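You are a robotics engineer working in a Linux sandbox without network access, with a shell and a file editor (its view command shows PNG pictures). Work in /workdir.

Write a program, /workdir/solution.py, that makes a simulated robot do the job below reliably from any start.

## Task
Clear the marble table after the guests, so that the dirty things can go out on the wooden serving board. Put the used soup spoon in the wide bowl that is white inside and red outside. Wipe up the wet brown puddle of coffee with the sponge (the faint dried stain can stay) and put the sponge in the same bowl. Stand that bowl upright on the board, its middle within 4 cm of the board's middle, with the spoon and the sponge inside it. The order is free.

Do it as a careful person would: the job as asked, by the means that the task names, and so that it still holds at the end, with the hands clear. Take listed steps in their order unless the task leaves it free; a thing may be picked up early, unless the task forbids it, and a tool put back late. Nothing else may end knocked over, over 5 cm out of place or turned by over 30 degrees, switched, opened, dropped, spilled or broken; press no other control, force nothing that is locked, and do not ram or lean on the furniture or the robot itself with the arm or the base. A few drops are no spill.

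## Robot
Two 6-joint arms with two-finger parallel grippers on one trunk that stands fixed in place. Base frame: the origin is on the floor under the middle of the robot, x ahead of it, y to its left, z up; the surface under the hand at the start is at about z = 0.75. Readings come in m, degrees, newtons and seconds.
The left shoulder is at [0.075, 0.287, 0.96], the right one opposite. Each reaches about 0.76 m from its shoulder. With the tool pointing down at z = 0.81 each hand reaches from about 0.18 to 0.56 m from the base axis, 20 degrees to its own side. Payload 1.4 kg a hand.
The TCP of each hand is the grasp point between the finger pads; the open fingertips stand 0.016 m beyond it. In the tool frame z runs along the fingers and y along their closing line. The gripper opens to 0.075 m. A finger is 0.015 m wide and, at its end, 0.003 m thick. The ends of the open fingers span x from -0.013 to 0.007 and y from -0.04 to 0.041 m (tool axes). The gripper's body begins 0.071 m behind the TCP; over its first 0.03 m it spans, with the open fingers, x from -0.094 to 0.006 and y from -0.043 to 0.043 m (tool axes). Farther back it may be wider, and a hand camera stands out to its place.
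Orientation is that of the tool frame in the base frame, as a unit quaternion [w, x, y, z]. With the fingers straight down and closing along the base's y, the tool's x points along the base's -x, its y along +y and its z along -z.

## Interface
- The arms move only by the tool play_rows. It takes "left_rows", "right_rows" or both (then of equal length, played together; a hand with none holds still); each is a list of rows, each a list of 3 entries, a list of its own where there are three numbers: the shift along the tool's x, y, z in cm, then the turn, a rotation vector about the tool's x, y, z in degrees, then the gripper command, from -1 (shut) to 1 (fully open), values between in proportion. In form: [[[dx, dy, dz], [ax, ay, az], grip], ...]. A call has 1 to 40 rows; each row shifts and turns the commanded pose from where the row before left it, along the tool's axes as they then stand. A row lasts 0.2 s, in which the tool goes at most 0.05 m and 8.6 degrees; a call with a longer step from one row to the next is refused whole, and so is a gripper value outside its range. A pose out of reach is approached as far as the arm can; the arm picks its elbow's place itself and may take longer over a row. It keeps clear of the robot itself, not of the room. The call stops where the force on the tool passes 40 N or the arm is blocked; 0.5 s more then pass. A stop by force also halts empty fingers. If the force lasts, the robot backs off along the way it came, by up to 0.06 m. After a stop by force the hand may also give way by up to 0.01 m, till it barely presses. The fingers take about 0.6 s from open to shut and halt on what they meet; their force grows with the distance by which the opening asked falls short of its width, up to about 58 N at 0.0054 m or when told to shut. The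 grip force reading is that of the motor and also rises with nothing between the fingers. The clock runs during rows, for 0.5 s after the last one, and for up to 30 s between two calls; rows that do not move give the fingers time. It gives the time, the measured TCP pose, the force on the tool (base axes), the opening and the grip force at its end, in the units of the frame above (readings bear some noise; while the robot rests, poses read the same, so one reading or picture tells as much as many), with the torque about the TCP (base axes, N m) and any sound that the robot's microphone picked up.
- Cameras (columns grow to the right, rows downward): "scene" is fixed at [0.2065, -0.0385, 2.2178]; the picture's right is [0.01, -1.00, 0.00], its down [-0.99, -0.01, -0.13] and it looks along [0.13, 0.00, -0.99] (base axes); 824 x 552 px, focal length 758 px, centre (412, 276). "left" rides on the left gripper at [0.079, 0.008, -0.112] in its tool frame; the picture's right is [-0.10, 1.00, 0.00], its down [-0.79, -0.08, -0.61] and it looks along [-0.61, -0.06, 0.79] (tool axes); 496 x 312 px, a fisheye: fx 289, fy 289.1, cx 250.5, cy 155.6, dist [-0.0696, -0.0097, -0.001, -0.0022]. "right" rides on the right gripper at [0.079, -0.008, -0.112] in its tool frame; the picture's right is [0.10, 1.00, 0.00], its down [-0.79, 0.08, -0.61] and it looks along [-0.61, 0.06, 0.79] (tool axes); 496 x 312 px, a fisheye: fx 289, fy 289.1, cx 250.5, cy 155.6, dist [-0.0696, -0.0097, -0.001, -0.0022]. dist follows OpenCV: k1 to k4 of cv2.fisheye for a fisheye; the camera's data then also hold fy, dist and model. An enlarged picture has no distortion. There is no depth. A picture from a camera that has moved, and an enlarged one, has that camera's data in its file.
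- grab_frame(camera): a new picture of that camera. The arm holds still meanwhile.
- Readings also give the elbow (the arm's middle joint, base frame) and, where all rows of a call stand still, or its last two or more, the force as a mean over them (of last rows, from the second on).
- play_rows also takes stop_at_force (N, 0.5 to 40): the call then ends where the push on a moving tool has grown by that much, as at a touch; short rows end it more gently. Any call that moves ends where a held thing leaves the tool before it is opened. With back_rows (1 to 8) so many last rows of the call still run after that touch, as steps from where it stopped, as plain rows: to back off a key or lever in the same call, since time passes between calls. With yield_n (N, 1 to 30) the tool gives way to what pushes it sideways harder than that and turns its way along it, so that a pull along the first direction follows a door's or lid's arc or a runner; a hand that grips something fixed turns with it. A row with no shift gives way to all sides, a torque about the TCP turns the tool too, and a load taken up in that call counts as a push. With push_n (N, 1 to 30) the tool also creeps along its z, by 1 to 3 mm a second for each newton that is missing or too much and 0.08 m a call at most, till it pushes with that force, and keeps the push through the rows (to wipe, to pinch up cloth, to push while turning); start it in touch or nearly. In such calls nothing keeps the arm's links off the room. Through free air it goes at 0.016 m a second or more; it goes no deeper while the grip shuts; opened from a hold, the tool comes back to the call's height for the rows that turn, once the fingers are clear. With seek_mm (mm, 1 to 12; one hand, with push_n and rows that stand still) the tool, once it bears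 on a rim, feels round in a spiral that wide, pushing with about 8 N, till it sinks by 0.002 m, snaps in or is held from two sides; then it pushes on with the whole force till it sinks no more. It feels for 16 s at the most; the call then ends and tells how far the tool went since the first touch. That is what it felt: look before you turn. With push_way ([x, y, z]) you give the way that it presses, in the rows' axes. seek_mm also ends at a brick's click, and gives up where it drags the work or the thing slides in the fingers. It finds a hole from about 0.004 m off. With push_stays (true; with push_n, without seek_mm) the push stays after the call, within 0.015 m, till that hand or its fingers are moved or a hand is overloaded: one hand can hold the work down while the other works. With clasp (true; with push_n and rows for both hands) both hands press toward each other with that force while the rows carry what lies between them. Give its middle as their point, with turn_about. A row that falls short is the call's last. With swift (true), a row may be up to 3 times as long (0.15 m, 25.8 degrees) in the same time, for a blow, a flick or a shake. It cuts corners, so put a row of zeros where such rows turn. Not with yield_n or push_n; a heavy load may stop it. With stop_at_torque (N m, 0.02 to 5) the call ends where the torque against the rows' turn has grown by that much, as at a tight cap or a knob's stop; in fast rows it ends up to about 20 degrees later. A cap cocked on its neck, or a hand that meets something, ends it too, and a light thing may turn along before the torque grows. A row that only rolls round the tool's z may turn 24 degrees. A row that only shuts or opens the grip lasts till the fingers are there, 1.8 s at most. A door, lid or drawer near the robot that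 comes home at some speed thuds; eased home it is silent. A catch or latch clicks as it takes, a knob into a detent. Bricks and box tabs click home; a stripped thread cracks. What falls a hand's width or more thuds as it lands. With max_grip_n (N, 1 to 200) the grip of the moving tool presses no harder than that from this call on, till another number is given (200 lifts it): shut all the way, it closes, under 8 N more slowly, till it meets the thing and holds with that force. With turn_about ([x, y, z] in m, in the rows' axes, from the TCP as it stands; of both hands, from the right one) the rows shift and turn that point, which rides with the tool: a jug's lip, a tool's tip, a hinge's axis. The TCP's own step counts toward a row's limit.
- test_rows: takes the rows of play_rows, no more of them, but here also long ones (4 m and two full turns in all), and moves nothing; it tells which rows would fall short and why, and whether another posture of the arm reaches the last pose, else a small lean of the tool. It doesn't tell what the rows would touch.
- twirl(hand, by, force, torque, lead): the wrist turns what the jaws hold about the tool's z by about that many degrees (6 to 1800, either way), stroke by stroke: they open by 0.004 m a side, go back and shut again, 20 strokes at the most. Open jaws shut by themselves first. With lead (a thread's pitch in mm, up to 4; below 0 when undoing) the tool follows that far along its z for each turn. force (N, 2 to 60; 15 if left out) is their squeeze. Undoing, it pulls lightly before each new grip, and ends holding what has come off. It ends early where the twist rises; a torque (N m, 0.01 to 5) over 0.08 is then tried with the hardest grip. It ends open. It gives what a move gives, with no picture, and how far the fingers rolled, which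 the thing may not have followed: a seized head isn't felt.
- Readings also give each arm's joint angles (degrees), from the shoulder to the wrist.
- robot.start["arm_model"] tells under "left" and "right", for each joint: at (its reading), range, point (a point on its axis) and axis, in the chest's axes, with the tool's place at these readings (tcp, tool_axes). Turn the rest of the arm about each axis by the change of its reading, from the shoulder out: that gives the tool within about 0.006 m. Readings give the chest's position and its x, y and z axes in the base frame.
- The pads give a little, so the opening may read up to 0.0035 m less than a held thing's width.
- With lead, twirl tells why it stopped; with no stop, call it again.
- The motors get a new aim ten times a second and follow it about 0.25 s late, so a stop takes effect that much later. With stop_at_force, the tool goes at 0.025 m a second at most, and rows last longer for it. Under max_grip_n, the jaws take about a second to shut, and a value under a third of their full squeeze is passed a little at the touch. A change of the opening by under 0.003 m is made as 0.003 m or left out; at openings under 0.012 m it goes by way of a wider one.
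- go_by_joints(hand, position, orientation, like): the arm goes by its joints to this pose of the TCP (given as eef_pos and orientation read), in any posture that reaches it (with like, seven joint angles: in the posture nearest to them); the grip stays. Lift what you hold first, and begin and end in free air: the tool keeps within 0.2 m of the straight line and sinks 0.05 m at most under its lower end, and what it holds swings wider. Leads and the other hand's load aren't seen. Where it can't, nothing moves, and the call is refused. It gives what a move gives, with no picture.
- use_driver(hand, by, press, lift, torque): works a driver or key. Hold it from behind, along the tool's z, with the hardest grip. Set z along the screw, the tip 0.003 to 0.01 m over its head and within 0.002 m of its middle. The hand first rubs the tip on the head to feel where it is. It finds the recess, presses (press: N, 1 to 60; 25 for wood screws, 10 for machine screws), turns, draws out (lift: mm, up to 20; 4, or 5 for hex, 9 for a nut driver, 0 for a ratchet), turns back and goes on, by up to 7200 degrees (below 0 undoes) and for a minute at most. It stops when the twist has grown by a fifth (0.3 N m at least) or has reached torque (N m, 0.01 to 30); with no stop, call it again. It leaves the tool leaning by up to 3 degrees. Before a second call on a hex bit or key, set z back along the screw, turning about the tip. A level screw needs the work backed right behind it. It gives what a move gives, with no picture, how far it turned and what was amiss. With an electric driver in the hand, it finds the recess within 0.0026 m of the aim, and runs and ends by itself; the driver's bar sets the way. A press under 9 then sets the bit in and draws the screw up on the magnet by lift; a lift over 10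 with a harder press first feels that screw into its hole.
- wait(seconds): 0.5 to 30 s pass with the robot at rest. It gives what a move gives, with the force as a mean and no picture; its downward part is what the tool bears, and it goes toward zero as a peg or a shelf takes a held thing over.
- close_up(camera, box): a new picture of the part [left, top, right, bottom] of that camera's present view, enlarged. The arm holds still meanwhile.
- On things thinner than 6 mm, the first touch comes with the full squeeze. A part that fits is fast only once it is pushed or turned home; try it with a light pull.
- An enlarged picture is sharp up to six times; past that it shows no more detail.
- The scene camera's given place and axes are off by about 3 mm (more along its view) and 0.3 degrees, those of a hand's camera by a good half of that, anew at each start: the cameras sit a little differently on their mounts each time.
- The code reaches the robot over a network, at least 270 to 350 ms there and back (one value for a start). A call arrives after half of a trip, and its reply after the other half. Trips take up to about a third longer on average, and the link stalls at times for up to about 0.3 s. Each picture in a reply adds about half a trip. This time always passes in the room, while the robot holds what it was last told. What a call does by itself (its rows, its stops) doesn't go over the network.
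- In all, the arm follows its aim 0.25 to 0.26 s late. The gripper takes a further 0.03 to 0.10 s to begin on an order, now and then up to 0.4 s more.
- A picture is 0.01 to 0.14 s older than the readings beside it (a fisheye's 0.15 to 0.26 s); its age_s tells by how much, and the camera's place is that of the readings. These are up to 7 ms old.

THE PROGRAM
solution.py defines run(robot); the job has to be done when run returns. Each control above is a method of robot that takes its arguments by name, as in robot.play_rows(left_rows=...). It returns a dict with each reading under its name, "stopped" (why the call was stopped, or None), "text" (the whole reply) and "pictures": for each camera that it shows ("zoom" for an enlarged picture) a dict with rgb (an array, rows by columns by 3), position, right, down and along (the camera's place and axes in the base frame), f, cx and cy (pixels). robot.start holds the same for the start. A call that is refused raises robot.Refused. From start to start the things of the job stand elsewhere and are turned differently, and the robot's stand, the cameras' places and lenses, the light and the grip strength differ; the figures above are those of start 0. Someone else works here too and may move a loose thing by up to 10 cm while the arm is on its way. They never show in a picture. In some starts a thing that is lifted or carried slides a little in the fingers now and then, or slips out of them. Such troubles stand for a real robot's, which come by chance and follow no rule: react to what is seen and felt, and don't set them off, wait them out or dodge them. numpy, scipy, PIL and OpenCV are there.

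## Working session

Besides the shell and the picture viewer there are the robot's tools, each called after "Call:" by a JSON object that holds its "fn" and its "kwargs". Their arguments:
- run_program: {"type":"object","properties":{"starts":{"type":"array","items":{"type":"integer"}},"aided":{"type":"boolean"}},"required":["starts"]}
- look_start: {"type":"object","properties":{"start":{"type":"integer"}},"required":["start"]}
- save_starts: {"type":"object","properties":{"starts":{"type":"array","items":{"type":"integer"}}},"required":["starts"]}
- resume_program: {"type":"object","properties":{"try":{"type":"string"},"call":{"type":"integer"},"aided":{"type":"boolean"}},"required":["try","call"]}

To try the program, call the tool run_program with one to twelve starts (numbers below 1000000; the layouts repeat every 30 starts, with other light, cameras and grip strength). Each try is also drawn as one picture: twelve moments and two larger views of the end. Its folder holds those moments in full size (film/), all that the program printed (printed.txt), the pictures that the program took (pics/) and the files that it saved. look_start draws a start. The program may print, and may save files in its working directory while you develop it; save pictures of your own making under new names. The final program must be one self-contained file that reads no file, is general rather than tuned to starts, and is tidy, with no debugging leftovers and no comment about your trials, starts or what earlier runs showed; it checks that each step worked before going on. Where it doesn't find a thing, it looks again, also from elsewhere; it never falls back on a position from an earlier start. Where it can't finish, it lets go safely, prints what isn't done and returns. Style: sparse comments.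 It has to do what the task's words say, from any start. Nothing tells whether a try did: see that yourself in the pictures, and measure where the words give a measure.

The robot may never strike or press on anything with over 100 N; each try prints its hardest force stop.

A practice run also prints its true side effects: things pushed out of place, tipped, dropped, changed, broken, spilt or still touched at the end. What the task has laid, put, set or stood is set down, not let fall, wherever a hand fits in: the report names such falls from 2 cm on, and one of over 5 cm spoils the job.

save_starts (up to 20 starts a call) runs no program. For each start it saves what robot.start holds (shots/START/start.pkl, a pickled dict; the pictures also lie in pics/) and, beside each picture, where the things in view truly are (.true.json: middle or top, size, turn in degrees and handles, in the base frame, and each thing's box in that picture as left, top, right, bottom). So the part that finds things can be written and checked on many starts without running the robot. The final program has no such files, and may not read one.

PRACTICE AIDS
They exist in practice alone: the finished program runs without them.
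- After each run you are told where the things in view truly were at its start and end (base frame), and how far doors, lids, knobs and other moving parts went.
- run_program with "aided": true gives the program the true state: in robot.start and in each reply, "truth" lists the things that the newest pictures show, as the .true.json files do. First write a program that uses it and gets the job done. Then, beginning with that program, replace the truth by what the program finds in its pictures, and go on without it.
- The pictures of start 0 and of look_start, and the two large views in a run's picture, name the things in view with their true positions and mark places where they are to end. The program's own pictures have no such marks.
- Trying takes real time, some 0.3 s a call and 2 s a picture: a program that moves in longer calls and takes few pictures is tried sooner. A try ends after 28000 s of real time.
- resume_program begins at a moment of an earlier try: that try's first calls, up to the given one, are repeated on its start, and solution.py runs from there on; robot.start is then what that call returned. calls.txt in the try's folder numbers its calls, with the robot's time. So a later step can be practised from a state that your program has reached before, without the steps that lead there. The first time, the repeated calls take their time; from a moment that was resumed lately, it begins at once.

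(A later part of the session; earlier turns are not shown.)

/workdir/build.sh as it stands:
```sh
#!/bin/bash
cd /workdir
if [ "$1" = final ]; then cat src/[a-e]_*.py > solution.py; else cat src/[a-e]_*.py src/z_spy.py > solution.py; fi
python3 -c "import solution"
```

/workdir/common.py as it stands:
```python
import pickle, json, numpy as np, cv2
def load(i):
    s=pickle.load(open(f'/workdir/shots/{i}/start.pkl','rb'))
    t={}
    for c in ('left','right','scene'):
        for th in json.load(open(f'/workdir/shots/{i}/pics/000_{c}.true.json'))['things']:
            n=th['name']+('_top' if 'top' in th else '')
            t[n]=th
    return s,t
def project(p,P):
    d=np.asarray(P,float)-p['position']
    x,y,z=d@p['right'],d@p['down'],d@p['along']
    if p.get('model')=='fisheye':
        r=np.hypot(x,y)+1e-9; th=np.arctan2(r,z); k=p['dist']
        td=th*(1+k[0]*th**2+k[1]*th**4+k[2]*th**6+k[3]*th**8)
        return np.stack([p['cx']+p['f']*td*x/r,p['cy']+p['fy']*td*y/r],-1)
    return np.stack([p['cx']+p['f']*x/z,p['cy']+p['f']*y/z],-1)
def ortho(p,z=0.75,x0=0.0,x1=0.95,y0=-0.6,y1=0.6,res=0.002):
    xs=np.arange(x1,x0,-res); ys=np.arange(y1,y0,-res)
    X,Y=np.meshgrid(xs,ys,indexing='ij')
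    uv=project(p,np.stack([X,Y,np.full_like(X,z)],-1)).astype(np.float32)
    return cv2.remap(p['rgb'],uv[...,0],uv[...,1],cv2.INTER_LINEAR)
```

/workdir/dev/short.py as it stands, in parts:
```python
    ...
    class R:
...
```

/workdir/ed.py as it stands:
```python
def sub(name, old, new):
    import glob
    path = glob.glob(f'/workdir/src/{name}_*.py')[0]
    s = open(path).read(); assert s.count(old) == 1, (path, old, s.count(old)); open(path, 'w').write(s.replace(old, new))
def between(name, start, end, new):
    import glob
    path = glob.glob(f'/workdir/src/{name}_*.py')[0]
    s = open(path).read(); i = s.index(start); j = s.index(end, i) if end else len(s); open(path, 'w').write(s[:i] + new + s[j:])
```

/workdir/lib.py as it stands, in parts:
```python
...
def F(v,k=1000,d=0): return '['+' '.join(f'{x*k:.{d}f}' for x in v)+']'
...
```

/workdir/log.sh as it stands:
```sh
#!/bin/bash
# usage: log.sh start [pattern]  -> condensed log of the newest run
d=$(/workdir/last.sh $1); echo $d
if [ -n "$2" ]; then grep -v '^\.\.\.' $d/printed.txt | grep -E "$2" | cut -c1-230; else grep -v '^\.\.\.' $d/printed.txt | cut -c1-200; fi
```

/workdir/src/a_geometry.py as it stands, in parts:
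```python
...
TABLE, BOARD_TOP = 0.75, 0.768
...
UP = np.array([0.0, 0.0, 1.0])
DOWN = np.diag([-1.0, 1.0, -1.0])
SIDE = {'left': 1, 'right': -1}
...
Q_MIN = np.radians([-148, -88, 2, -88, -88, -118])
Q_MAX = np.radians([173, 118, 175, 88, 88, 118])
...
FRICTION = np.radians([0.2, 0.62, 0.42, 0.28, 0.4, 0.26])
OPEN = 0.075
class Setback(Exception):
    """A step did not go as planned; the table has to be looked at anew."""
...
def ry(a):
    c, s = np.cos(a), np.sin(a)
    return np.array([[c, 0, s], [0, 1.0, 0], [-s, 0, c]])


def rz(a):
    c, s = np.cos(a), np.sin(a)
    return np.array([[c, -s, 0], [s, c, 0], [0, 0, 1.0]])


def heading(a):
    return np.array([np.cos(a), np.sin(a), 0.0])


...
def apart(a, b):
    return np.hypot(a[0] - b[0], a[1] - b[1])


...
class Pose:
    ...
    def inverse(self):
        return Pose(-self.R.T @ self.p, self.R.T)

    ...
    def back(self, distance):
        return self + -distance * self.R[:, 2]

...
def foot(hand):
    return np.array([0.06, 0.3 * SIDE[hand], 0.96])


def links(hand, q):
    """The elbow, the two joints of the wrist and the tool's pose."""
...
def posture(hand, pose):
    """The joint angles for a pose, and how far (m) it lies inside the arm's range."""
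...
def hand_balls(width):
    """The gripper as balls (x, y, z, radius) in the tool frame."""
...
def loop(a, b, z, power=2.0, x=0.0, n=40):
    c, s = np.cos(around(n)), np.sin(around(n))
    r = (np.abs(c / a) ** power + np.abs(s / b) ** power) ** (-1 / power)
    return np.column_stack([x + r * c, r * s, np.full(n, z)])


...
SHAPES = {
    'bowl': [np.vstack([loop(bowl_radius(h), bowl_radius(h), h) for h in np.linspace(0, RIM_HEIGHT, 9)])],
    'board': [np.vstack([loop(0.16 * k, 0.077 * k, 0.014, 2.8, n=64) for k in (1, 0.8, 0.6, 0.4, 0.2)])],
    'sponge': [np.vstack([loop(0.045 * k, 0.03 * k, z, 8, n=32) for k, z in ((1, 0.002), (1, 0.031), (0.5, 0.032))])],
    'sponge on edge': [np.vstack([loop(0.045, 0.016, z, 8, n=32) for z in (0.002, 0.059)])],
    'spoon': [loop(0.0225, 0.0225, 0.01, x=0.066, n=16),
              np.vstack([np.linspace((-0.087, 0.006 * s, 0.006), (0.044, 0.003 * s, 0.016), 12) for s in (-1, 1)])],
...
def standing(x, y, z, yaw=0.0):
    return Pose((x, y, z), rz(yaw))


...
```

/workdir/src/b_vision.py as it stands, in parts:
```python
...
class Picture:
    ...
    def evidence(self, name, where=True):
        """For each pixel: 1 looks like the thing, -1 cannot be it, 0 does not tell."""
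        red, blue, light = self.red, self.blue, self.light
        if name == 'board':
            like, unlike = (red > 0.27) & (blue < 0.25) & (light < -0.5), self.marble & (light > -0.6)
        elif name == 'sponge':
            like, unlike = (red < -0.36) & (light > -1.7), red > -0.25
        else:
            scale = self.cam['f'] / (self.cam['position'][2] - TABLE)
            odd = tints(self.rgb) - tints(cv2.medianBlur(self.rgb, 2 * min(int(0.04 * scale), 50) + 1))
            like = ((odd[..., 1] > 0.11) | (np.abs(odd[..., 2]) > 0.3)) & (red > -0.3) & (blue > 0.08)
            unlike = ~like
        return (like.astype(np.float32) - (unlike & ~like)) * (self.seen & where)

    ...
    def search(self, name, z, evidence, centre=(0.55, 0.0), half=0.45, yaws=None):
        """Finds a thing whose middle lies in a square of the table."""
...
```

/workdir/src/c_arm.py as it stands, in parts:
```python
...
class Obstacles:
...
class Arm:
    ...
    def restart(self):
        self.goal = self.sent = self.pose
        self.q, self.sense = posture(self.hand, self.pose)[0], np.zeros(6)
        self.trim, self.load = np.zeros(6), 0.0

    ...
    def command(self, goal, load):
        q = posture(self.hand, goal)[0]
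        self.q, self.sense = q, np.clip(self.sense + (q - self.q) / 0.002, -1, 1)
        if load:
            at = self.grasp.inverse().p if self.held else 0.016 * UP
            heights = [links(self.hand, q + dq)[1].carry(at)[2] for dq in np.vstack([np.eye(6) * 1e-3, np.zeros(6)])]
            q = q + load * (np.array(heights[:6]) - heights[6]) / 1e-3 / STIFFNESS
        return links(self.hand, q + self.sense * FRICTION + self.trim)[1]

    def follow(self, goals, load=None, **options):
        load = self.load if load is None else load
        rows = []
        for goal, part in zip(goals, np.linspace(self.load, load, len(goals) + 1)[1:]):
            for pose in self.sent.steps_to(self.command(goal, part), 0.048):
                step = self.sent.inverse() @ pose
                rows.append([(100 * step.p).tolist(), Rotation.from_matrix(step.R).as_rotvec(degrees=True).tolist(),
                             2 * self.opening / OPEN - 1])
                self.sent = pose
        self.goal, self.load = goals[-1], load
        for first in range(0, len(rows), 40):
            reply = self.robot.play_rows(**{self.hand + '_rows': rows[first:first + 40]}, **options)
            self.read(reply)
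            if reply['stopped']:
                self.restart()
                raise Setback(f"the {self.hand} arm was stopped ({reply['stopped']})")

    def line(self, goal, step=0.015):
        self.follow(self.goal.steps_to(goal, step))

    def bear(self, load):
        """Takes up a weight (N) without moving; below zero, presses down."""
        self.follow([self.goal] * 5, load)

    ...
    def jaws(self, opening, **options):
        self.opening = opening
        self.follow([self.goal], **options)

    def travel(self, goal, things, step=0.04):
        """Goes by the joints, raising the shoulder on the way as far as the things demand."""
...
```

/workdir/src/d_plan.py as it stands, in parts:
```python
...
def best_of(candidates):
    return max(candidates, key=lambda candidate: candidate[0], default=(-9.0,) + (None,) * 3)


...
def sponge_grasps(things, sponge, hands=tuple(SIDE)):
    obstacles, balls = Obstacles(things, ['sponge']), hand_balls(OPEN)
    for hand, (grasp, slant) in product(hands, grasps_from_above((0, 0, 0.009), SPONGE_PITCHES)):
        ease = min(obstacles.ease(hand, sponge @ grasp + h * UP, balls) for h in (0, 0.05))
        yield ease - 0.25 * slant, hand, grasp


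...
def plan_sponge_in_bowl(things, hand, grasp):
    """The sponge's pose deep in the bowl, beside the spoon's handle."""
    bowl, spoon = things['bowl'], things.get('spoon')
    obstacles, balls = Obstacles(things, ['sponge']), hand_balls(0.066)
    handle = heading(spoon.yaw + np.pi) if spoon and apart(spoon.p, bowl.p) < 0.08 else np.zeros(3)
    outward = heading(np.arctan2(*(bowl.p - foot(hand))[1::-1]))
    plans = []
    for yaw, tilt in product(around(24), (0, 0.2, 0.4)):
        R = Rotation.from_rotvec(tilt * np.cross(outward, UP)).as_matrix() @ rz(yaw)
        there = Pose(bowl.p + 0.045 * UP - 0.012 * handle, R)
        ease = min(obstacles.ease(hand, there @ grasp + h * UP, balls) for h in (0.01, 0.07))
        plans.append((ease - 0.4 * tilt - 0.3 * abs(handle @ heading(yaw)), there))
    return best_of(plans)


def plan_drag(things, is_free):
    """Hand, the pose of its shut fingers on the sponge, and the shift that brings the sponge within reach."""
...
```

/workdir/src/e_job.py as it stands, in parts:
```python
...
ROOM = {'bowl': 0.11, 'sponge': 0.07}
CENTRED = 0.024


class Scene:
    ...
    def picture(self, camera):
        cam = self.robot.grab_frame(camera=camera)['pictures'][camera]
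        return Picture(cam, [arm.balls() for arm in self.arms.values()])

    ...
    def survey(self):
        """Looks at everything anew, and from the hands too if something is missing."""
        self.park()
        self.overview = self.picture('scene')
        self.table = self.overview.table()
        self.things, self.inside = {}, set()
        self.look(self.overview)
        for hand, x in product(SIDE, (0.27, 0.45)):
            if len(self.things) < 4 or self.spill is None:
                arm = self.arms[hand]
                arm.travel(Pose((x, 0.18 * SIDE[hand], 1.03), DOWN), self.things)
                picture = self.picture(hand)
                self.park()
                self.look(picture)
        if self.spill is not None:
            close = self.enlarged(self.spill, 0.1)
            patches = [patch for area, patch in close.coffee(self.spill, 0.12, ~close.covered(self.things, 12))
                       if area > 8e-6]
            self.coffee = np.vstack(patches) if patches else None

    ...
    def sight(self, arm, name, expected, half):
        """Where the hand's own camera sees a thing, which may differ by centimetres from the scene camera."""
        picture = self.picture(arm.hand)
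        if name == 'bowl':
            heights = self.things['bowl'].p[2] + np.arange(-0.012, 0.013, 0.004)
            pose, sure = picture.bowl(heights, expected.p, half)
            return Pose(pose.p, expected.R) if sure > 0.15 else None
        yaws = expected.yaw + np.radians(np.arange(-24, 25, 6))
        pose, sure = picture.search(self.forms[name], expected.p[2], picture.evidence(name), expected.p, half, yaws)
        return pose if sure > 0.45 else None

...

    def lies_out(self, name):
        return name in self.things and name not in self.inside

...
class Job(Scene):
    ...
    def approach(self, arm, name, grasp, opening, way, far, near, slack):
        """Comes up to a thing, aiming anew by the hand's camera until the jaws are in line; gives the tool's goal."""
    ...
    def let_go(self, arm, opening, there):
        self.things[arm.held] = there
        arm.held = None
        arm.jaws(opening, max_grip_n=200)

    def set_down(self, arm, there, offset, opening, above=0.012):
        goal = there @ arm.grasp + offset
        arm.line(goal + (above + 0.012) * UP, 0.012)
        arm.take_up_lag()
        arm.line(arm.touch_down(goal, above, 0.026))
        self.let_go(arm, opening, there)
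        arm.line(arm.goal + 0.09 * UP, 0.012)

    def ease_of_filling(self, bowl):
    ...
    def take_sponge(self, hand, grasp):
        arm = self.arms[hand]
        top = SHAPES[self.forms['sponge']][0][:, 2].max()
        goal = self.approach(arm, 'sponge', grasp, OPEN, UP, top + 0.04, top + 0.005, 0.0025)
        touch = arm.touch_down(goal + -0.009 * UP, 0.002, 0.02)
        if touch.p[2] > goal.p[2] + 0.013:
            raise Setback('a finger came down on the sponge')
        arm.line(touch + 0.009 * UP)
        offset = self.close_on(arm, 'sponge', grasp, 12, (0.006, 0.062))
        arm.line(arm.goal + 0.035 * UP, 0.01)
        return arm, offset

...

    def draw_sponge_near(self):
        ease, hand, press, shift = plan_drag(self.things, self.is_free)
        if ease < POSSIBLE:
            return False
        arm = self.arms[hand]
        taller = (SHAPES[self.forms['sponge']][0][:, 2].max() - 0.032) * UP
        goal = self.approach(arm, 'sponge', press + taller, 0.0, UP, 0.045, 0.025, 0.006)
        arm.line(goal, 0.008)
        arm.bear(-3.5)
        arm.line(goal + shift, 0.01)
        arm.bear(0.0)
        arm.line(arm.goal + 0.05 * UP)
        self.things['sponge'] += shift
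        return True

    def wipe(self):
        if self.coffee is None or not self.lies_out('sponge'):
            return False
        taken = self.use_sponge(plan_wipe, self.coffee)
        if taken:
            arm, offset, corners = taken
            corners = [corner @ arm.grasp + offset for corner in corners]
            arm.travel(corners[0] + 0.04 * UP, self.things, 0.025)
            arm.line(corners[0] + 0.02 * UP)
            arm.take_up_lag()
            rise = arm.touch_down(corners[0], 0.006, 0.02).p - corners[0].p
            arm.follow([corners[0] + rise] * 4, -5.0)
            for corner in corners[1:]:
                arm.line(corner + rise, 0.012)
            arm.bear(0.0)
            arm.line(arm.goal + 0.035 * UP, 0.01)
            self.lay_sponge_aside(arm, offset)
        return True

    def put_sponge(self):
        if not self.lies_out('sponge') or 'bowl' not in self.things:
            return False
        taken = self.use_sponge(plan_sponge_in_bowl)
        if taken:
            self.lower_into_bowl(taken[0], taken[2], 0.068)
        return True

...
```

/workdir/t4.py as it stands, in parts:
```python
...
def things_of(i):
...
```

```bash
cd /workdir && cat > /tmp/e1.py <<'EOF'
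import sys; sys.path.insert(0,'/workdir')
from ed import *
sub('c', """        return links(self.hand, q + self.sense * FRICTION + self.trim)[1]
""", """        return links(self.hand, np.clip(q + self.sense * FRICTION + self.trim, Q_MIN + 0.01, Q_MAX - 0.01))[1]
""")
sub('c', """            if reply['stopped']:
                self.restart()
                raise Setback(f"the {self.hand} arm was stopped ({reply['stopped']})")
""", """            if reply['stopped'] or 'out of reach' in reply['text']:
                self.restart()
                raise Setback(f"the {self.hand} arm fell short ({reply['stopped'] or 'out of reach'})")
""")
sub('a', """    'sponge': [np.vstack([loop(0.045 * k, 0.03 * k, z, 8, n=32) for k, z in ((1, 0.002), (1, 0.031), (0.5, 0.032))])],
    'sponge on edge': [np.vstack([loop(0.045, 0.016, z, 8, n=32) for z in (0.002, 0.059)])],
""", """    'sponge': [np.vstack([loop(0.045 * k, 0.031 * k, z, 8, n=32) for k, z in ((1, 0.002), (1, 0.031), (0.5, 0.032))])],
    'sponge on edge': [np.vstack([loop(0.045, 0.016, z, 8, n=32) for z in (0.002, 0.062)])],
""")
sub('b', """            like, unlike = (red < -0.36) & (light > -1.7), red > -0.25
""", """            foam = (blue > 0.42) & (blue < 0.85) & (red < -0.2) & (light > -1.5)
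            like, unlike = foam | (red < -0.36) & (light > -1.7), red > -0.25
""")
sub('e', """        for hand, x in product(SIDE, (0.27, 0.45)):
            if len(self.things) < 4 or self.spill is None:
                arm = self.arms[hand]
                arm.travel(Pose((x, 0.18 * SIDE[hand], 1.03), DOWN), self.things)
""", """        for (x, y, z), hand in product(LOOKOUTS, SIDE):
            if len(self.things) < 4 or self.spill is None:
                arm = self.arms[hand]
                arm.opening = OPEN
                arm.travel(Pose((x, y * SIDE[hand], z), DOWN), self.things)
""")
sub('e', """CENTRED = 0.024
""", """LOOKOUTS = ((0.27, 0.15, 1.015), (0.4, 0.25, 0.97))
CENTRED = 0.024
""")
sub('e', """        pose, sure = picture.search(self.forms[name], expected.p[2], picture.evidence(name), expected.p, half, yaws)
""", """        evidence = cv2.GaussianBlur(picture.evidence(name), (0, 0), 3 if name == 'sponge' else 0.1)
        pose, sure = picture.search(self.forms[name], expected.p[2], evidence, expected.p, half, yaws)
""")
sub('e', "top + 0.04, top + 0.005, 0.0025)", "top + 0.04, top + 0.005, 0.0015)")
EOF
python3 /tmp/e1.py && ./build.sh && ./log.sh 1 'drag|draw|survey' | head -30; python3 - <<'EOF'
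import pickle
s=pickle.load(open('/workdir/shots/0/start.pkl','rb'))
print([ (j['range']) for j in s['arm_model']['left']['joints']] if 'joints' in s['arm_model']['left'] else s['arm_model']['left'])
EOF
cat t4.py | head -30; cat t11.py
```

```text
/workdir/runs/015_start1
#3 pic scene survey spoon[352 27 759]t0y-54 bowl[628 6 792]t0y126 sponge[688 264 766]top0.782 board[446 -249 759]t0y2
#5 pic zoom survey
== survey {'bowl': ('[628 0 750]', 0), 'board': ('[441 -256 750]', 2), 'sponge': ('[686 259 750]', 62), 'spoon': ('[350 23 750]', -53)} in  coffee 6074 sponge 
#28 pic scene survey bowl[440 -244 810]t0y113
#30 pic zoom survey
== survey {'bowl': ('[442 -248 768]', 0), 'board': ('[438 -255 750]', 4), 'sponge': ('[686 259 750]', 62), 'spoon': ('[350 23 750]', -53)} in  coffee 6081 sponge 
#37 pic scene survey
#39 pic zoom survey
== survey {'bowl': ('[442 -248 768]', 0), 'board': ('[437 -256 750]', 3), 'sponge': ('[686 259 750]', 61), 'spoon': ('[350 -51 750]', -56)} in  coffee 6074 sponge 
#52 pic scene survey spoon[470 -42 760]t178y-81
#54 pic zoom survey
== survey {'bowl': ('[442 -248 768]', 0), 'board': ('[438 -255 750]', 3), 'sponge': ('[686 259 750]', 62), 'spoon': ('[470 -43 750]', -81)} in  coffee 6079 sponge 
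#84 pic scene survey spoon[445 -192 827]t149y-96
#86 pic zoom survey
== survey {'bowl': ('[442 -248 768]', 0), 'board': ('[438 -255 750]', 3), 'spoon': ('[448 -192 826]', -96), 'sponge': ('[686 259 750]', 61)} in {'spoon'} coffee 6076 sponge 
-- plan_drag ease 0.86 left 0.1s
#92 170s l line<draw_sponge_near p[673 273 794] err[0 1 -0] rot[0.1 -0.5 0.2] F[-1 0 1] w0.0 g38 
#93 172s l bear<draw_sponge_near p[668 273 785] err[-4 1 -9] rot[0.1 0.8 0.6] F[-0 -0 4] w0.0 g37 
#94 176s l line<draw_sponge_near p[519 242 771] err[-18 3 -23] rot[0.4 5.0 -0.0] F[5 0 -3] w0.0 g38 
#95 178s l bear<draw_sponge_near p[532 240 788] err[-4 1 -6] rot[-0.1 0.4 0.3] F[-0 -0 -2] w0.0 g38 
#96 179s l line<draw_sponge_near p[539 239 843] err[2 -0 -1] rot[-0.4 -0.5 0.2] F[-0 0 -1] w0.0 g37 
#98 pic scene survey sponge[652 274 783]top0.815
#100 190s l travel<survey p[269 179 1028] err[-1 -1 -2] rot[-0.3 0.9 -0.2] F[-3 2 -2] w0.0 g38 
#101 pic left survey
#103 195s l travel<survey p[286 437 1028] err[-153 254 7] rot[-0.2 0.1 34.7] F[-3 -1 -3] w0.0 g38 
#104 pic left survey
#106 pic zoom survey
== survey {'bowl': ('[442 -248 768]', 0), 'board': ('[438 -255 750]', 3), 'spoon': ('[448 -192 826]', -96), 'sponge': ('[644 254 750]', 95)} in {'spoon'} coffee 4938 sponge 
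-- plan_drag ease 0.90 left 0.1s
{'at': [39.2, 7.22, 0.0, 86.35, 86.4, 90.4, 38.91], 'range': [[-148.0, 173.0], [-88.0, 118.0], [0.0, 0.0], [2.0, 175.0], [-88.0, 88.0], [2.0, 178.0], [-118.0, 118.0]], 'point': [[0.06, 0.3, -0.0409], [0.0755, 0.2873, 0.0], [0.0755, 0.2873, 0.0], [0.1012, 0.2664, 0.2619], [0.2936, 0.1095, 0.3065], [0.3243, 0.0845, 0.2325], [0.2938, 0.1096, 0.1972]], 'axis': [[0.0, 0.0, -1.0], [0.632, 0.775, 0.0], [0.0, 0.0, 0.0], [0.632, 0.775, 0.0], [0.632, 0.775, 0.0], [0.775, -0.632, 0.0003], [-0.0046, -0.0052, 1.0]], 'slides': [False, False, False, False, False, False, False], 'tcp': [0.2504, 0.1105, 0.066], 'tool_axes': [[-1.0, 0.005, -0.0046], [0.005, 1.0, 0.0052], [0.0046, 0.0052, -1.0]]}
import time
from common import load
exec(''.join(open(f'src/{f}.py').read() for f in ('a_geometry','b_vision','c_arm','d_plan')))
def things_of(i):
    s,t=load(i); T={}
    for name,key in (('bowl','noodle bowl'),('board','wooden serving board'),('sponge','sponge'),('spoon','soup spoon')):
        v=t[key]
        if name=='sponge':
            k=np.array(v['corners'])[:,:2]; d=max((k[1]-k[0],k[2]-k[1]),key=np.linalg.norm); y=np.arctan2(d[1],d[0])
        else: y=np.radians(v['yaw'])
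        T[name]=standing(*v['centre'][:2],TABLE,y if name!='bowl' else 0)
    return T
if __name__=='__main__':
  for i in range(20):
    T=things_of(i); t0=time.time()
    b=plan_bowl(T,(*T['board'].p[:2],BOARD_TOP))
    s0=plan_spoon(T,T['bowl'])
    g0=best_of(sponge_grasps(T,T['sponge']))
    T0=dict(T,spoon=s0[3]) if s0[3] else T
    p0=max(plan_sponge_in_bowl(T0,h,g)[0] for h in SIDE for g,_ in grasps_from_above((0,0,.011),(0,15,30)))
    T1=dict(T,bowl=standing(*T['board'].p[:2],BOARD_TOP))
    s1=plan_spoon(T1,T1['bowl'])
    g1=best_of(sponge_grasps(T1,T['sponge']))
    T1=dict(T1,spoon=s1[3]) if s1[3] else T1
    p1=max(plan_sponge_in_bowl(T1,h,g)[0] for h in SIDE for g,_ in grasps_from_above((0,0,.011),(0,15,30)))
    print(f"{i:2d} bowl {b[0]:.2f} {b[1]} | in place r{min(apart(foot(h),T['bowl'].p) for h in SIDE):.2f}: spoon {s0[0]:.2f} {s0[1]} spongegrasp {g0[0]:.2f} put {p0:.2f} | on board r{apart(foot('right'),T['board'].p):.2f}: spoon {s1[0]:.2f} {s1[1]} grasp {g1[0]:.2f} {g1[1]} put {p1:.2f} {time.time()-t0:.1f}s")
from t4 import *
from lib import F
W=[]
for i in [*range(20),*range(30,50),*range(60,80)]:
    s,t=load(i); k=np.array(t['sponge']['corners']); W.append([*sorted([np.linalg.norm(k[1]-k[0]),np.linalg.norm(k[2]-k[1])]),t['sponge']['top_z']-.75,*t['soup spoon']['size'],*t['noodle bowl']['size']])
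W=np.array(W); print(F(W.min(0),1000,1),F(W.max(0),1000,1),F(W.mean(0),1000,1),sep='\n'); print(F(np.sort(W[:,0]),1000,0))
for i in range(20):
    T=things_of(i); T['bowl']=standing(*T['board'].p[:2],BOARD_TOP); sp=T['sponge']
    d=sp.p-foot('left'); az=np.arctan2(d[1],d[0]); rel=np.degrees((sp.yaw-az+np.pi/2)%np.pi-np.pi/2)
    ob,b=Obstacles(T,['sponge']),hand_balls(OPEN)
    e={p:round(max(min(ob.ease(h,sp@g+z*UP,b) for z in (0,.05)) for h in SIDE for g,_ in grasps_from_above((0,0,.009),(p,))),2) for p in (0,15,30,40,48)}
    print(i,F(sp.p[:2]),f'r{np.hypot(*d[:2]):.3f} rel {rel:.0f}',*e.values())
```

```bash
cd /workdir && cat > /tmp/e2.py <<'EOF'
import sys; sys.path.insert(0,'/workdir')
from ed import *
between('d', "def plan_drag(", None, '''def plan_drag(things, size, is_free):
    """Hand, the pose of its shut fingers on the sponge's far edge, and the shift that brings it within reach."""
    sponge = things['sponge']
    hand = min(SIDE, key=lambda hand: apart(foot(hand), sponge.p))
    obstacles, balls = Obstacles(things, ['sponge']), hand_balls(0.0)
    azimuth = np.arctan2(*(sponge.p - foot(hand))[1::-1])
    shifts = [-d * heading(azimuth + a) for d, a in product(np.arange(0.04, 0.27, 0.02), np.linspace(-0.9, 0.9, 7))]
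    shifts = [(best_of(sponge_grasps(things, sponge + shift, [hand]))[0] - 1.5 * np.linalg.norm(shift), shift)
              for shift in shifts if is_free(sponge.p + shift, 'sponge')
              and all(obstacles.tree.query(sponge.p + shift * t)[0] > 0.06 for t in (0.4, 0.7, 1))]
    gain, shift = best_of(shifts)[:2]
    plans = []
    for roll, tilt, beyond in product(np.radians([-90, -60, 60, 90]), np.radians([20, 30, 40, 50, 60]),
                                      (0.008, -0.008, -0.02)) if gain > 0 else ():
        away = -shift / np.linalg.norm(shift)
        edge = (size[:2] / (np.abs(away @ sponge.R)[:2] + 1e-6)).min()
        tip = sponge.p + (edge + beyond) * away + size[2] * UP
        press = Pose(tip, rz(azimuth) @ ry(-tilt) @ rz(roll) @ DOWN).back(0.016)
        ease = min(obstacles.ease(hand, press + move, balls) for move in (0, 0.05 * UP, shift / 2, shift))
        plans.append((min(ease, 0.6) - 0.2 * tilt + 10 * beyond, hand, sponge.inverse() @ press, shift))
    return best_of(plans)
''')
EOF
python3 /tmp/e2.py && cat > t13.py <<'EOF'
from t4 import *
from lib import F
for i in range(20):
    T=things_of(i); s,t=load(i)
    if i!=12: T['bowl']=standing(*T['board'].p[:2],BOARD_TOP)
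    T.pop('spoon'); sp=T['sponge']
    spill=[v for k,v in t.items() if 'coffee' in k or 'spill' in k or 'puddle' in k]
    spill=np.array(spill[0]['centre']) if spill else None
    g=best_of(sponge_grasps(T,sp))
    if g[0]>=EASY: continue
    def is_free(p,name):
        o=Obstacles(T,['sponge']).tree.data
        return np.linalg.norm(o[:,:2]-p[:2],axis=1).min()>.07 and (spill is None or apart(p,spill)>.112) and p[0]>.3
    e,h,press,shift=plan_drag(T,np.array([.045,.031,.032]),is_free)
    P=sp@press; tip=P.p+.016*P.R[:,2]; d=sp.p-foot('left'); az=np.arctan2(d[1],d[0])
    away=-shift/np.linalg.norm(shift)
    print(i,f'g{g[0]:.2f} r{np.hypot(*d[:2]):.3f} rel {np.degrees((sp.yaw-az+np.pi/2)%np.pi-np.pi/2):.0f} ease {e:.2f}',h,'tilt',round(np.degrees(np.arccos(-P.R[2,2]))),'tipoff',F(tip-sp.p),'local',F(sp.R.T@(tip-sp.p)),'shift',F(shift),'margin',round(posture(h,P)[1],3),'x',F(P.R[:,0],1,2), None if spill is None else F(spill[:2]))
EOF
python3 t13.py
```

```text
0 g-2.14 r0.628 rel -10 ease 0.51 left tilt 50 tipoff [47 -25 32] local [-53 6 32] shift [-53 29 -0] margin 0.05 x [0.20 0.98 -0.00] None
1 g-2.09 r0.629 rel 66 ease 0.51 left tilt 50 tipoff [48 12 32] local [32 -37 32] shift [-136 -34 -0] margin 0.056 x [0.06 1.00 -0.00] None
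2 g-0.03 r0.578 rel -58 ease 0.58 left tilt 30 tipoff [44 -7 32] local [-24 -38 32] shift [-118 19 -0] margin 0.038 x [0.16 0.99 -0.00] None
4 g-2.05 r0.594 rel 60 ease 0.54 left tilt 40 tipoff [44 -3 32] local [22 -38 32] shift [-140 10 -0] margin 0.06 x [0.07 1.00 -0.00] None
9 g-2.06 r0.611 rel 57 ease 0.54 left tilt 40 tipoff [44 -10 32] local [24 -38 32] shift [-156 37 -0] margin 0.043 x [0.23 0.97 -0.00] None
10 g-2.16 r0.721 rel 66 ease 0.29 right tilt 60 tipoff [36 15 32] local [37 -11 32] shift [-111 -46 -0] margin 0.023 x [0.38 -0.92 -0.00] None
15 g-0.02 r0.583 rel 46 ease 0.58 left tilt 30 tipoff [40 -15 32] local [19 -38 32] shift [-37 14 -0] margin 0.035 x [0.07 1.00 -0.00] None
16 g-2.13 r0.686 rel -57 ease 0.31 left tilt 60 tipoff [37 -16 32] local [-31 -26 32] shift [-221 94 -0] margin 0.029 x [0.10 0.99 -0.00] None
17 g-2.09 r0.640 rel -34 ease 0.51 left tilt 50 tipoff [62 -8 32] local [-52 -35 32] shift [-79 10 -0] margin 0.028 x [0.13 0.99 -0.00] None
```

```bash
cd /workdir && cat > /tmp/e3.py <<'EOF'
import sys; sys.path.insert(0,'/workdir')
from ed import *
between('e', "    def draw_sponge_near(self):", "    def wipe(self):", '''    def draw_sponge_near(self):
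        ease, hand, press, shift = plan_drag(self.things, self.sponge_size(), self.is_free)
        if ease < POSSIBLE:
            return False
        arm = self.arms[hand]
        goal = self.approach(arm, 'sponge', press, 0.0, UP, 0.045, 0.025, 0.006)
        arm.line(goal, 0.008)
        arm.bear(-3.0)
        arm.line(goal + shift, 0.01)
        arm.bear(0.0)
        arm.line(arm.goal + 0.05 * UP)
        self.things['sponge'] += shift
        return True

''')
sub('e', """        top = SHAPES[self.forms['sponge']][0][:, 2].max()
""", """        top = self.sponge_size()[2]
""")
sub('e', """    def lies_out(self, name):
""", """    def sponge_size(self):
        \"\"\"Half its length, half its width and its height, as it lies.\"\"\"
        return SHAPES[self.forms['sponge']][0].max(0)

    def lies_out(self, name):
""")
sub('e', """        self.let_go(arm, opening, there)
        arm.line(arm.goal + 0.09 * UP, 0.012)
""", """        name = arm.held
        self.let_go(arm, opening, there)
        arm.line(arm.goal + 0.05 * UP, 0.012)
        if name == 'sponge':
            arm.jaws(0.0, max_grip_n=8)
            if arm.width > 0.006:
                arm.held = name
                raise Setback('the sponge clings to the fingers')
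        arm.line(arm.goal + 0.04 * UP, 0.012)
""")
sub('e', "taken[2], 0.068)", "taken[2], OPEN)")
sub('d', "hand_balls(0.066)", "hand_balls(0.07)")
EOF
python3 /tmp/e3.py && ./build.sh && grep -n "set_down" src/e_job.py
```

```text
196:    def set_down(self, arm, there, offset, opening, above=0.012):
284:        self.set_down(arm, there, seen.p - bowl.p, opening, 0.036)
326:        self.set_down(arm, there, offset, OPEN)
391:                self.set_down(arm, arm.source @ arm.grasp.inverse(), np.zeros(3), OPEN)
```

```bash
cd /workdir && cat > /tmp/e4.py <<'EOF'
import sys; sys.path.insert(0,'/workdir')
from ed import *
sub('e', """        arm.line(arm.goal + 0.05 * UP, 0.012)
        if name == 'sponge':
            arm.jaws(0.0, max_grip_n=8)
            if arm.width > 0.006:
                arm.held = name
                raise Setback('the sponge clings to the fingers')
        arm.line(arm.goal + 0.04 * UP, 0.012)
""", """        clear = arm.goal + 0.09 * UP
        if name == 'sponge':
            arm.line(arm.goal + (self.sponge_size()[2] + 0.015) * UP, 0.012)
            arm.jaws(0.0, max_grip_n=8)
            if arm.width > 0.012:
                arm.held = name
                raise Setback('the sponge clings to the fingers')
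        arm.line(clear, 0.012)
""")
EOF
python3 /tmp/e4.py && ./build.sh
```

```text
(no output)
```

Call:
{"fn": "run_program", "kwargs": {"starts": [1,9,10,16,12,0], "aided": true}}

```text
start 1: the program ran to its end; ended at 293 s after 161 calls; force stops 0; side effects: none; picture: runs/017_start1/film.png
truly, at the start (base frame, m): soup spoon middle [0.352, 0.027, 0.759], turned -54.0 degrees; noodle bowl middle [0.628, 0.006, 0.792], turned 126.0 degrees; sponge middle [0.688, 0.264, 0.766]; wooden serving board top [0.446, -0.249, 0.768], turned 2.0 degrees; wooden serving board middle [0.446, -0.249, 0.759], turned 2.0 degrees
truly, at the end (base frame, m): soup spoon middle [0.495, -0.245, 0.832], turned 166.0 degrees; noodle bowl middle [0.437, -0.247, 0.81], turned 111.0 degrees; sponge middle [0.427, -0.248, 0.824]; wooden serving board middle [0.446, -0.249, 0.759], turned 2.0 degrees
..............................................................................................................................................................................................................................................................................................................................................................................................................................................................................................................................................................................................................................................................................................................................................................................................................................................................................................................................................................................................................................................................................................................................................................................................................................................................................................................................................................................................................................................................................................................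.....................................................................................................................................................................................................................................................................................................................................................................................................................................................................................................................................................................................................................................................................................................................................................................................................................................................................................................................................................................................................................................................................................

start 9: the program ran to its end; ended at 299 s after 169 calls; force stops 0; side effects: dish sponge on the floor; picture: runs/017_start9/film.png
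truly, at the start (base frame, m): soup spoon middle [0.391, -0.006, 0.759], turned -79.0 degrees; noodle bowl middle [0.54, -0.02, 0.792], turned 180.0 degrees; sponge middle [0.654, 0.158, 0.766]; wooden serving board top [0.404, -0.256, 0.768], turned 12.0 degrees; wooden serving board middle [0.404, -0.256, 0.759], turned 12.0 degrees
truly, at the end (base frame, m): soup spoon middle [0.453, -0.259, 0.832], turned -173.0 degrees; noodle bowl middle [0.396, -0.256, 0.81], turned 171.0 degrees; sponge middle [0.052, -0.542, 0.016]; wooden serving board top [0.404, -0.256, 0.768], turned 12.0 degrees; wooden serving board middle [0.404, -0.256, 0.759], turned 12.0 degrees
.................................................................................................................................................................................................................................................................................................................................................................................................................................................................................................................................................................................................................................................................................................................................................................................................................................................................................................................................................................................................................................................................................................................................................................................................................................................................................................................................................................................................................................................................................................................................................................................................................................................................................................................................................................................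..................................................................................................................................................................................................................................................................................................................................................................................................................................................................................................................................................................................................................................................................................................................................................................................................................

start 10: the program ran to its end; ended at 310 s after 181 calls; force stops 0; side effects: none; picture: runs/017_start10/film.png
truly, at the start (base frame, m): soup spoon middle [0.358, 0.082, 0.759], turned 44.0 degrees; noodle bowl middle [0.497, -0.087, 0.792], turned -144.0 degrees; sponge middle [0.699, -0.035, 0.766]; wooden serving board top [0.408, -0.333, 0.768], turned -33.0 degrees; wooden serving board middle [0.408, -0.333, 0.759], turned -33.0 degrees
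truly, at the end (base frame, m): soup spoon middle [0.434, -0.265, 0.837], turned -109.0 degrees; noodle bowl middle [0.41, -0.332, 0.81], turned -178.0 degrees; sponge middle [0.415, -0.34, 0.818]; wooden serving board middle [0.408, -0.333, 0.759], turned -33.0 degrees
..............................................................................................................................................................................................................................................................................................................................................................................................................................................................................................................................................................................................................................................................................................................................................................................................................................................................................................................................................................................................................................................................................................................................................................................................................................................................................................................................................................................................................................................................................................................................................................................................................................................................................................................................................................................................................................................................................................................................................................................................................................................................................................................................................................................................................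.....................................................................................................................................................................................................................................................................................................................................................................................

start 16: the program ran to its end; ended at 263 s after 150 calls; force stops 0; side effects: none; picture: runs/017_start16/film.png
truly, at the start (base frame, m): soup spoon middle [0.366, 0.041, 0.759], turned 124.0 degrees; noodle bowl middle [0.555, 0.038, 0.792], turned 177.0 degrees; sponge middle [0.742, 0.23, 0.766]; wooden serving board top [0.547, -0.239, 0.768], turned 149.0 degrees; wooden serving board middle [0.547, -0.239, 0.759], turned 149.0 degrees
truly, at the end (base frame, m): soup spoon middle [0.605, -0.232, 0.83], turned -176.0 degrees; noodle bowl middle [0.554, -0.238, 0.81], turned 144.0 degrees; sponge middle [0.543, -0.226, 0.83]
..............................................................................................................................................................................................................................................................................................................................................................................................................................................................................................................................................................................................................................................................................................................................................................................................................................................................................................................................................................................................................................................................................................................................................................................................................................................................................................................................................................................................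.....................................................................................................................................................................................................................................................................................................................................................................................................................................................................................................................................................................................................................................................................................................................................................................................................................................................................................................................................................................................................................................................................................................................................................................................................

start 12: the program ran to its end; ended at 356 s after 182 calls; force stops 0; side effects: none; picture: runs/017_start12/film.png
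truly, at the start (base frame, m): soup spoon middle [0.399, -0.092, 0.759], turned -64.0 degrees; noodle bowl middle [0.545, 0.028, 0.792], turned 44.0 degrees; sponge middle [0.476, 0.289, 0.766]; wooden serving board top [0.73, -0.114, 0.768], turned -125.0 degrees; wooden serving board middle [0.73, -0.114, 0.759], turned -125.0 degrees
truly, at the end (base frame, m): soup spoon middle [0.528, -0.026, 0.814], turned 65.0 degrees; noodle bowl middle [0.545, 0.028, 0.792], turned 44.0 degrees; sponge middle [0.557, 0.035, 0.808]; wooden serving board top [0.73, -0.114, 0.768], turned -125.0 degrees
...........................................................................................................................................................................................................................................................................................................................................................................................................................................................................................................................................................................................................................................................................................................................................................................................................................................................................................................................................................................................................................................................................................................................................................................................................................................................................................................................................................................................................................................................................................................................................................................................................................................................................................................................................................................................................................................................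........................................................................................................................................................................................................................................................................................................................................................................................................................................................................................................................................................................................................................................................................................................................................

start 0: the program ran to its end; ended at 262 s after 150 calls; force stops 0; side effects: sponge was let fall 3 cm into its place; picture: runs/017_start0/film.png
truly, at the start (base frame, m): soup spoon middle [0.303, 0.024, 0.759], turned -121.0 degrees; noodle bowl middle [0.596, -0.012, 0.792], turned 85.0 degrees; sponge middle [0.676, 0.177, 0.766]; wooden serving board top [0.52, -0.222, 0.768], turned 176.0 degrees; wooden serving board middle [0.52, -0.222, 0.759], turned 176.0 degrees
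truly, at the end (base frame, m): soup spoon middle [0.562, -0.211, 0.829], turned -159.0 degrees; noodle bowl middle [0.516, -0.225, 0.81], turned 75.0 degrees; sponge middle [0.498, -0.22, 0.828]; wooden serving board top [0.52, -0.222, 0.768], turned 176.0 degrees
...................................................................................................................................................................................................................................................................................................................................................................................................................................................................................................................................................................................................................................................................................................................................................................................................................................................................................................................................................................................................................................................................................................................................................................................................................................................................................................................................................................................................................................................................................................................................................................................................................................................................................................................................................................................................................................................................................................................................................................................................................................................................................................................................................................................................................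................................................................................................................................................................................................................................................................................................................................................................................
```

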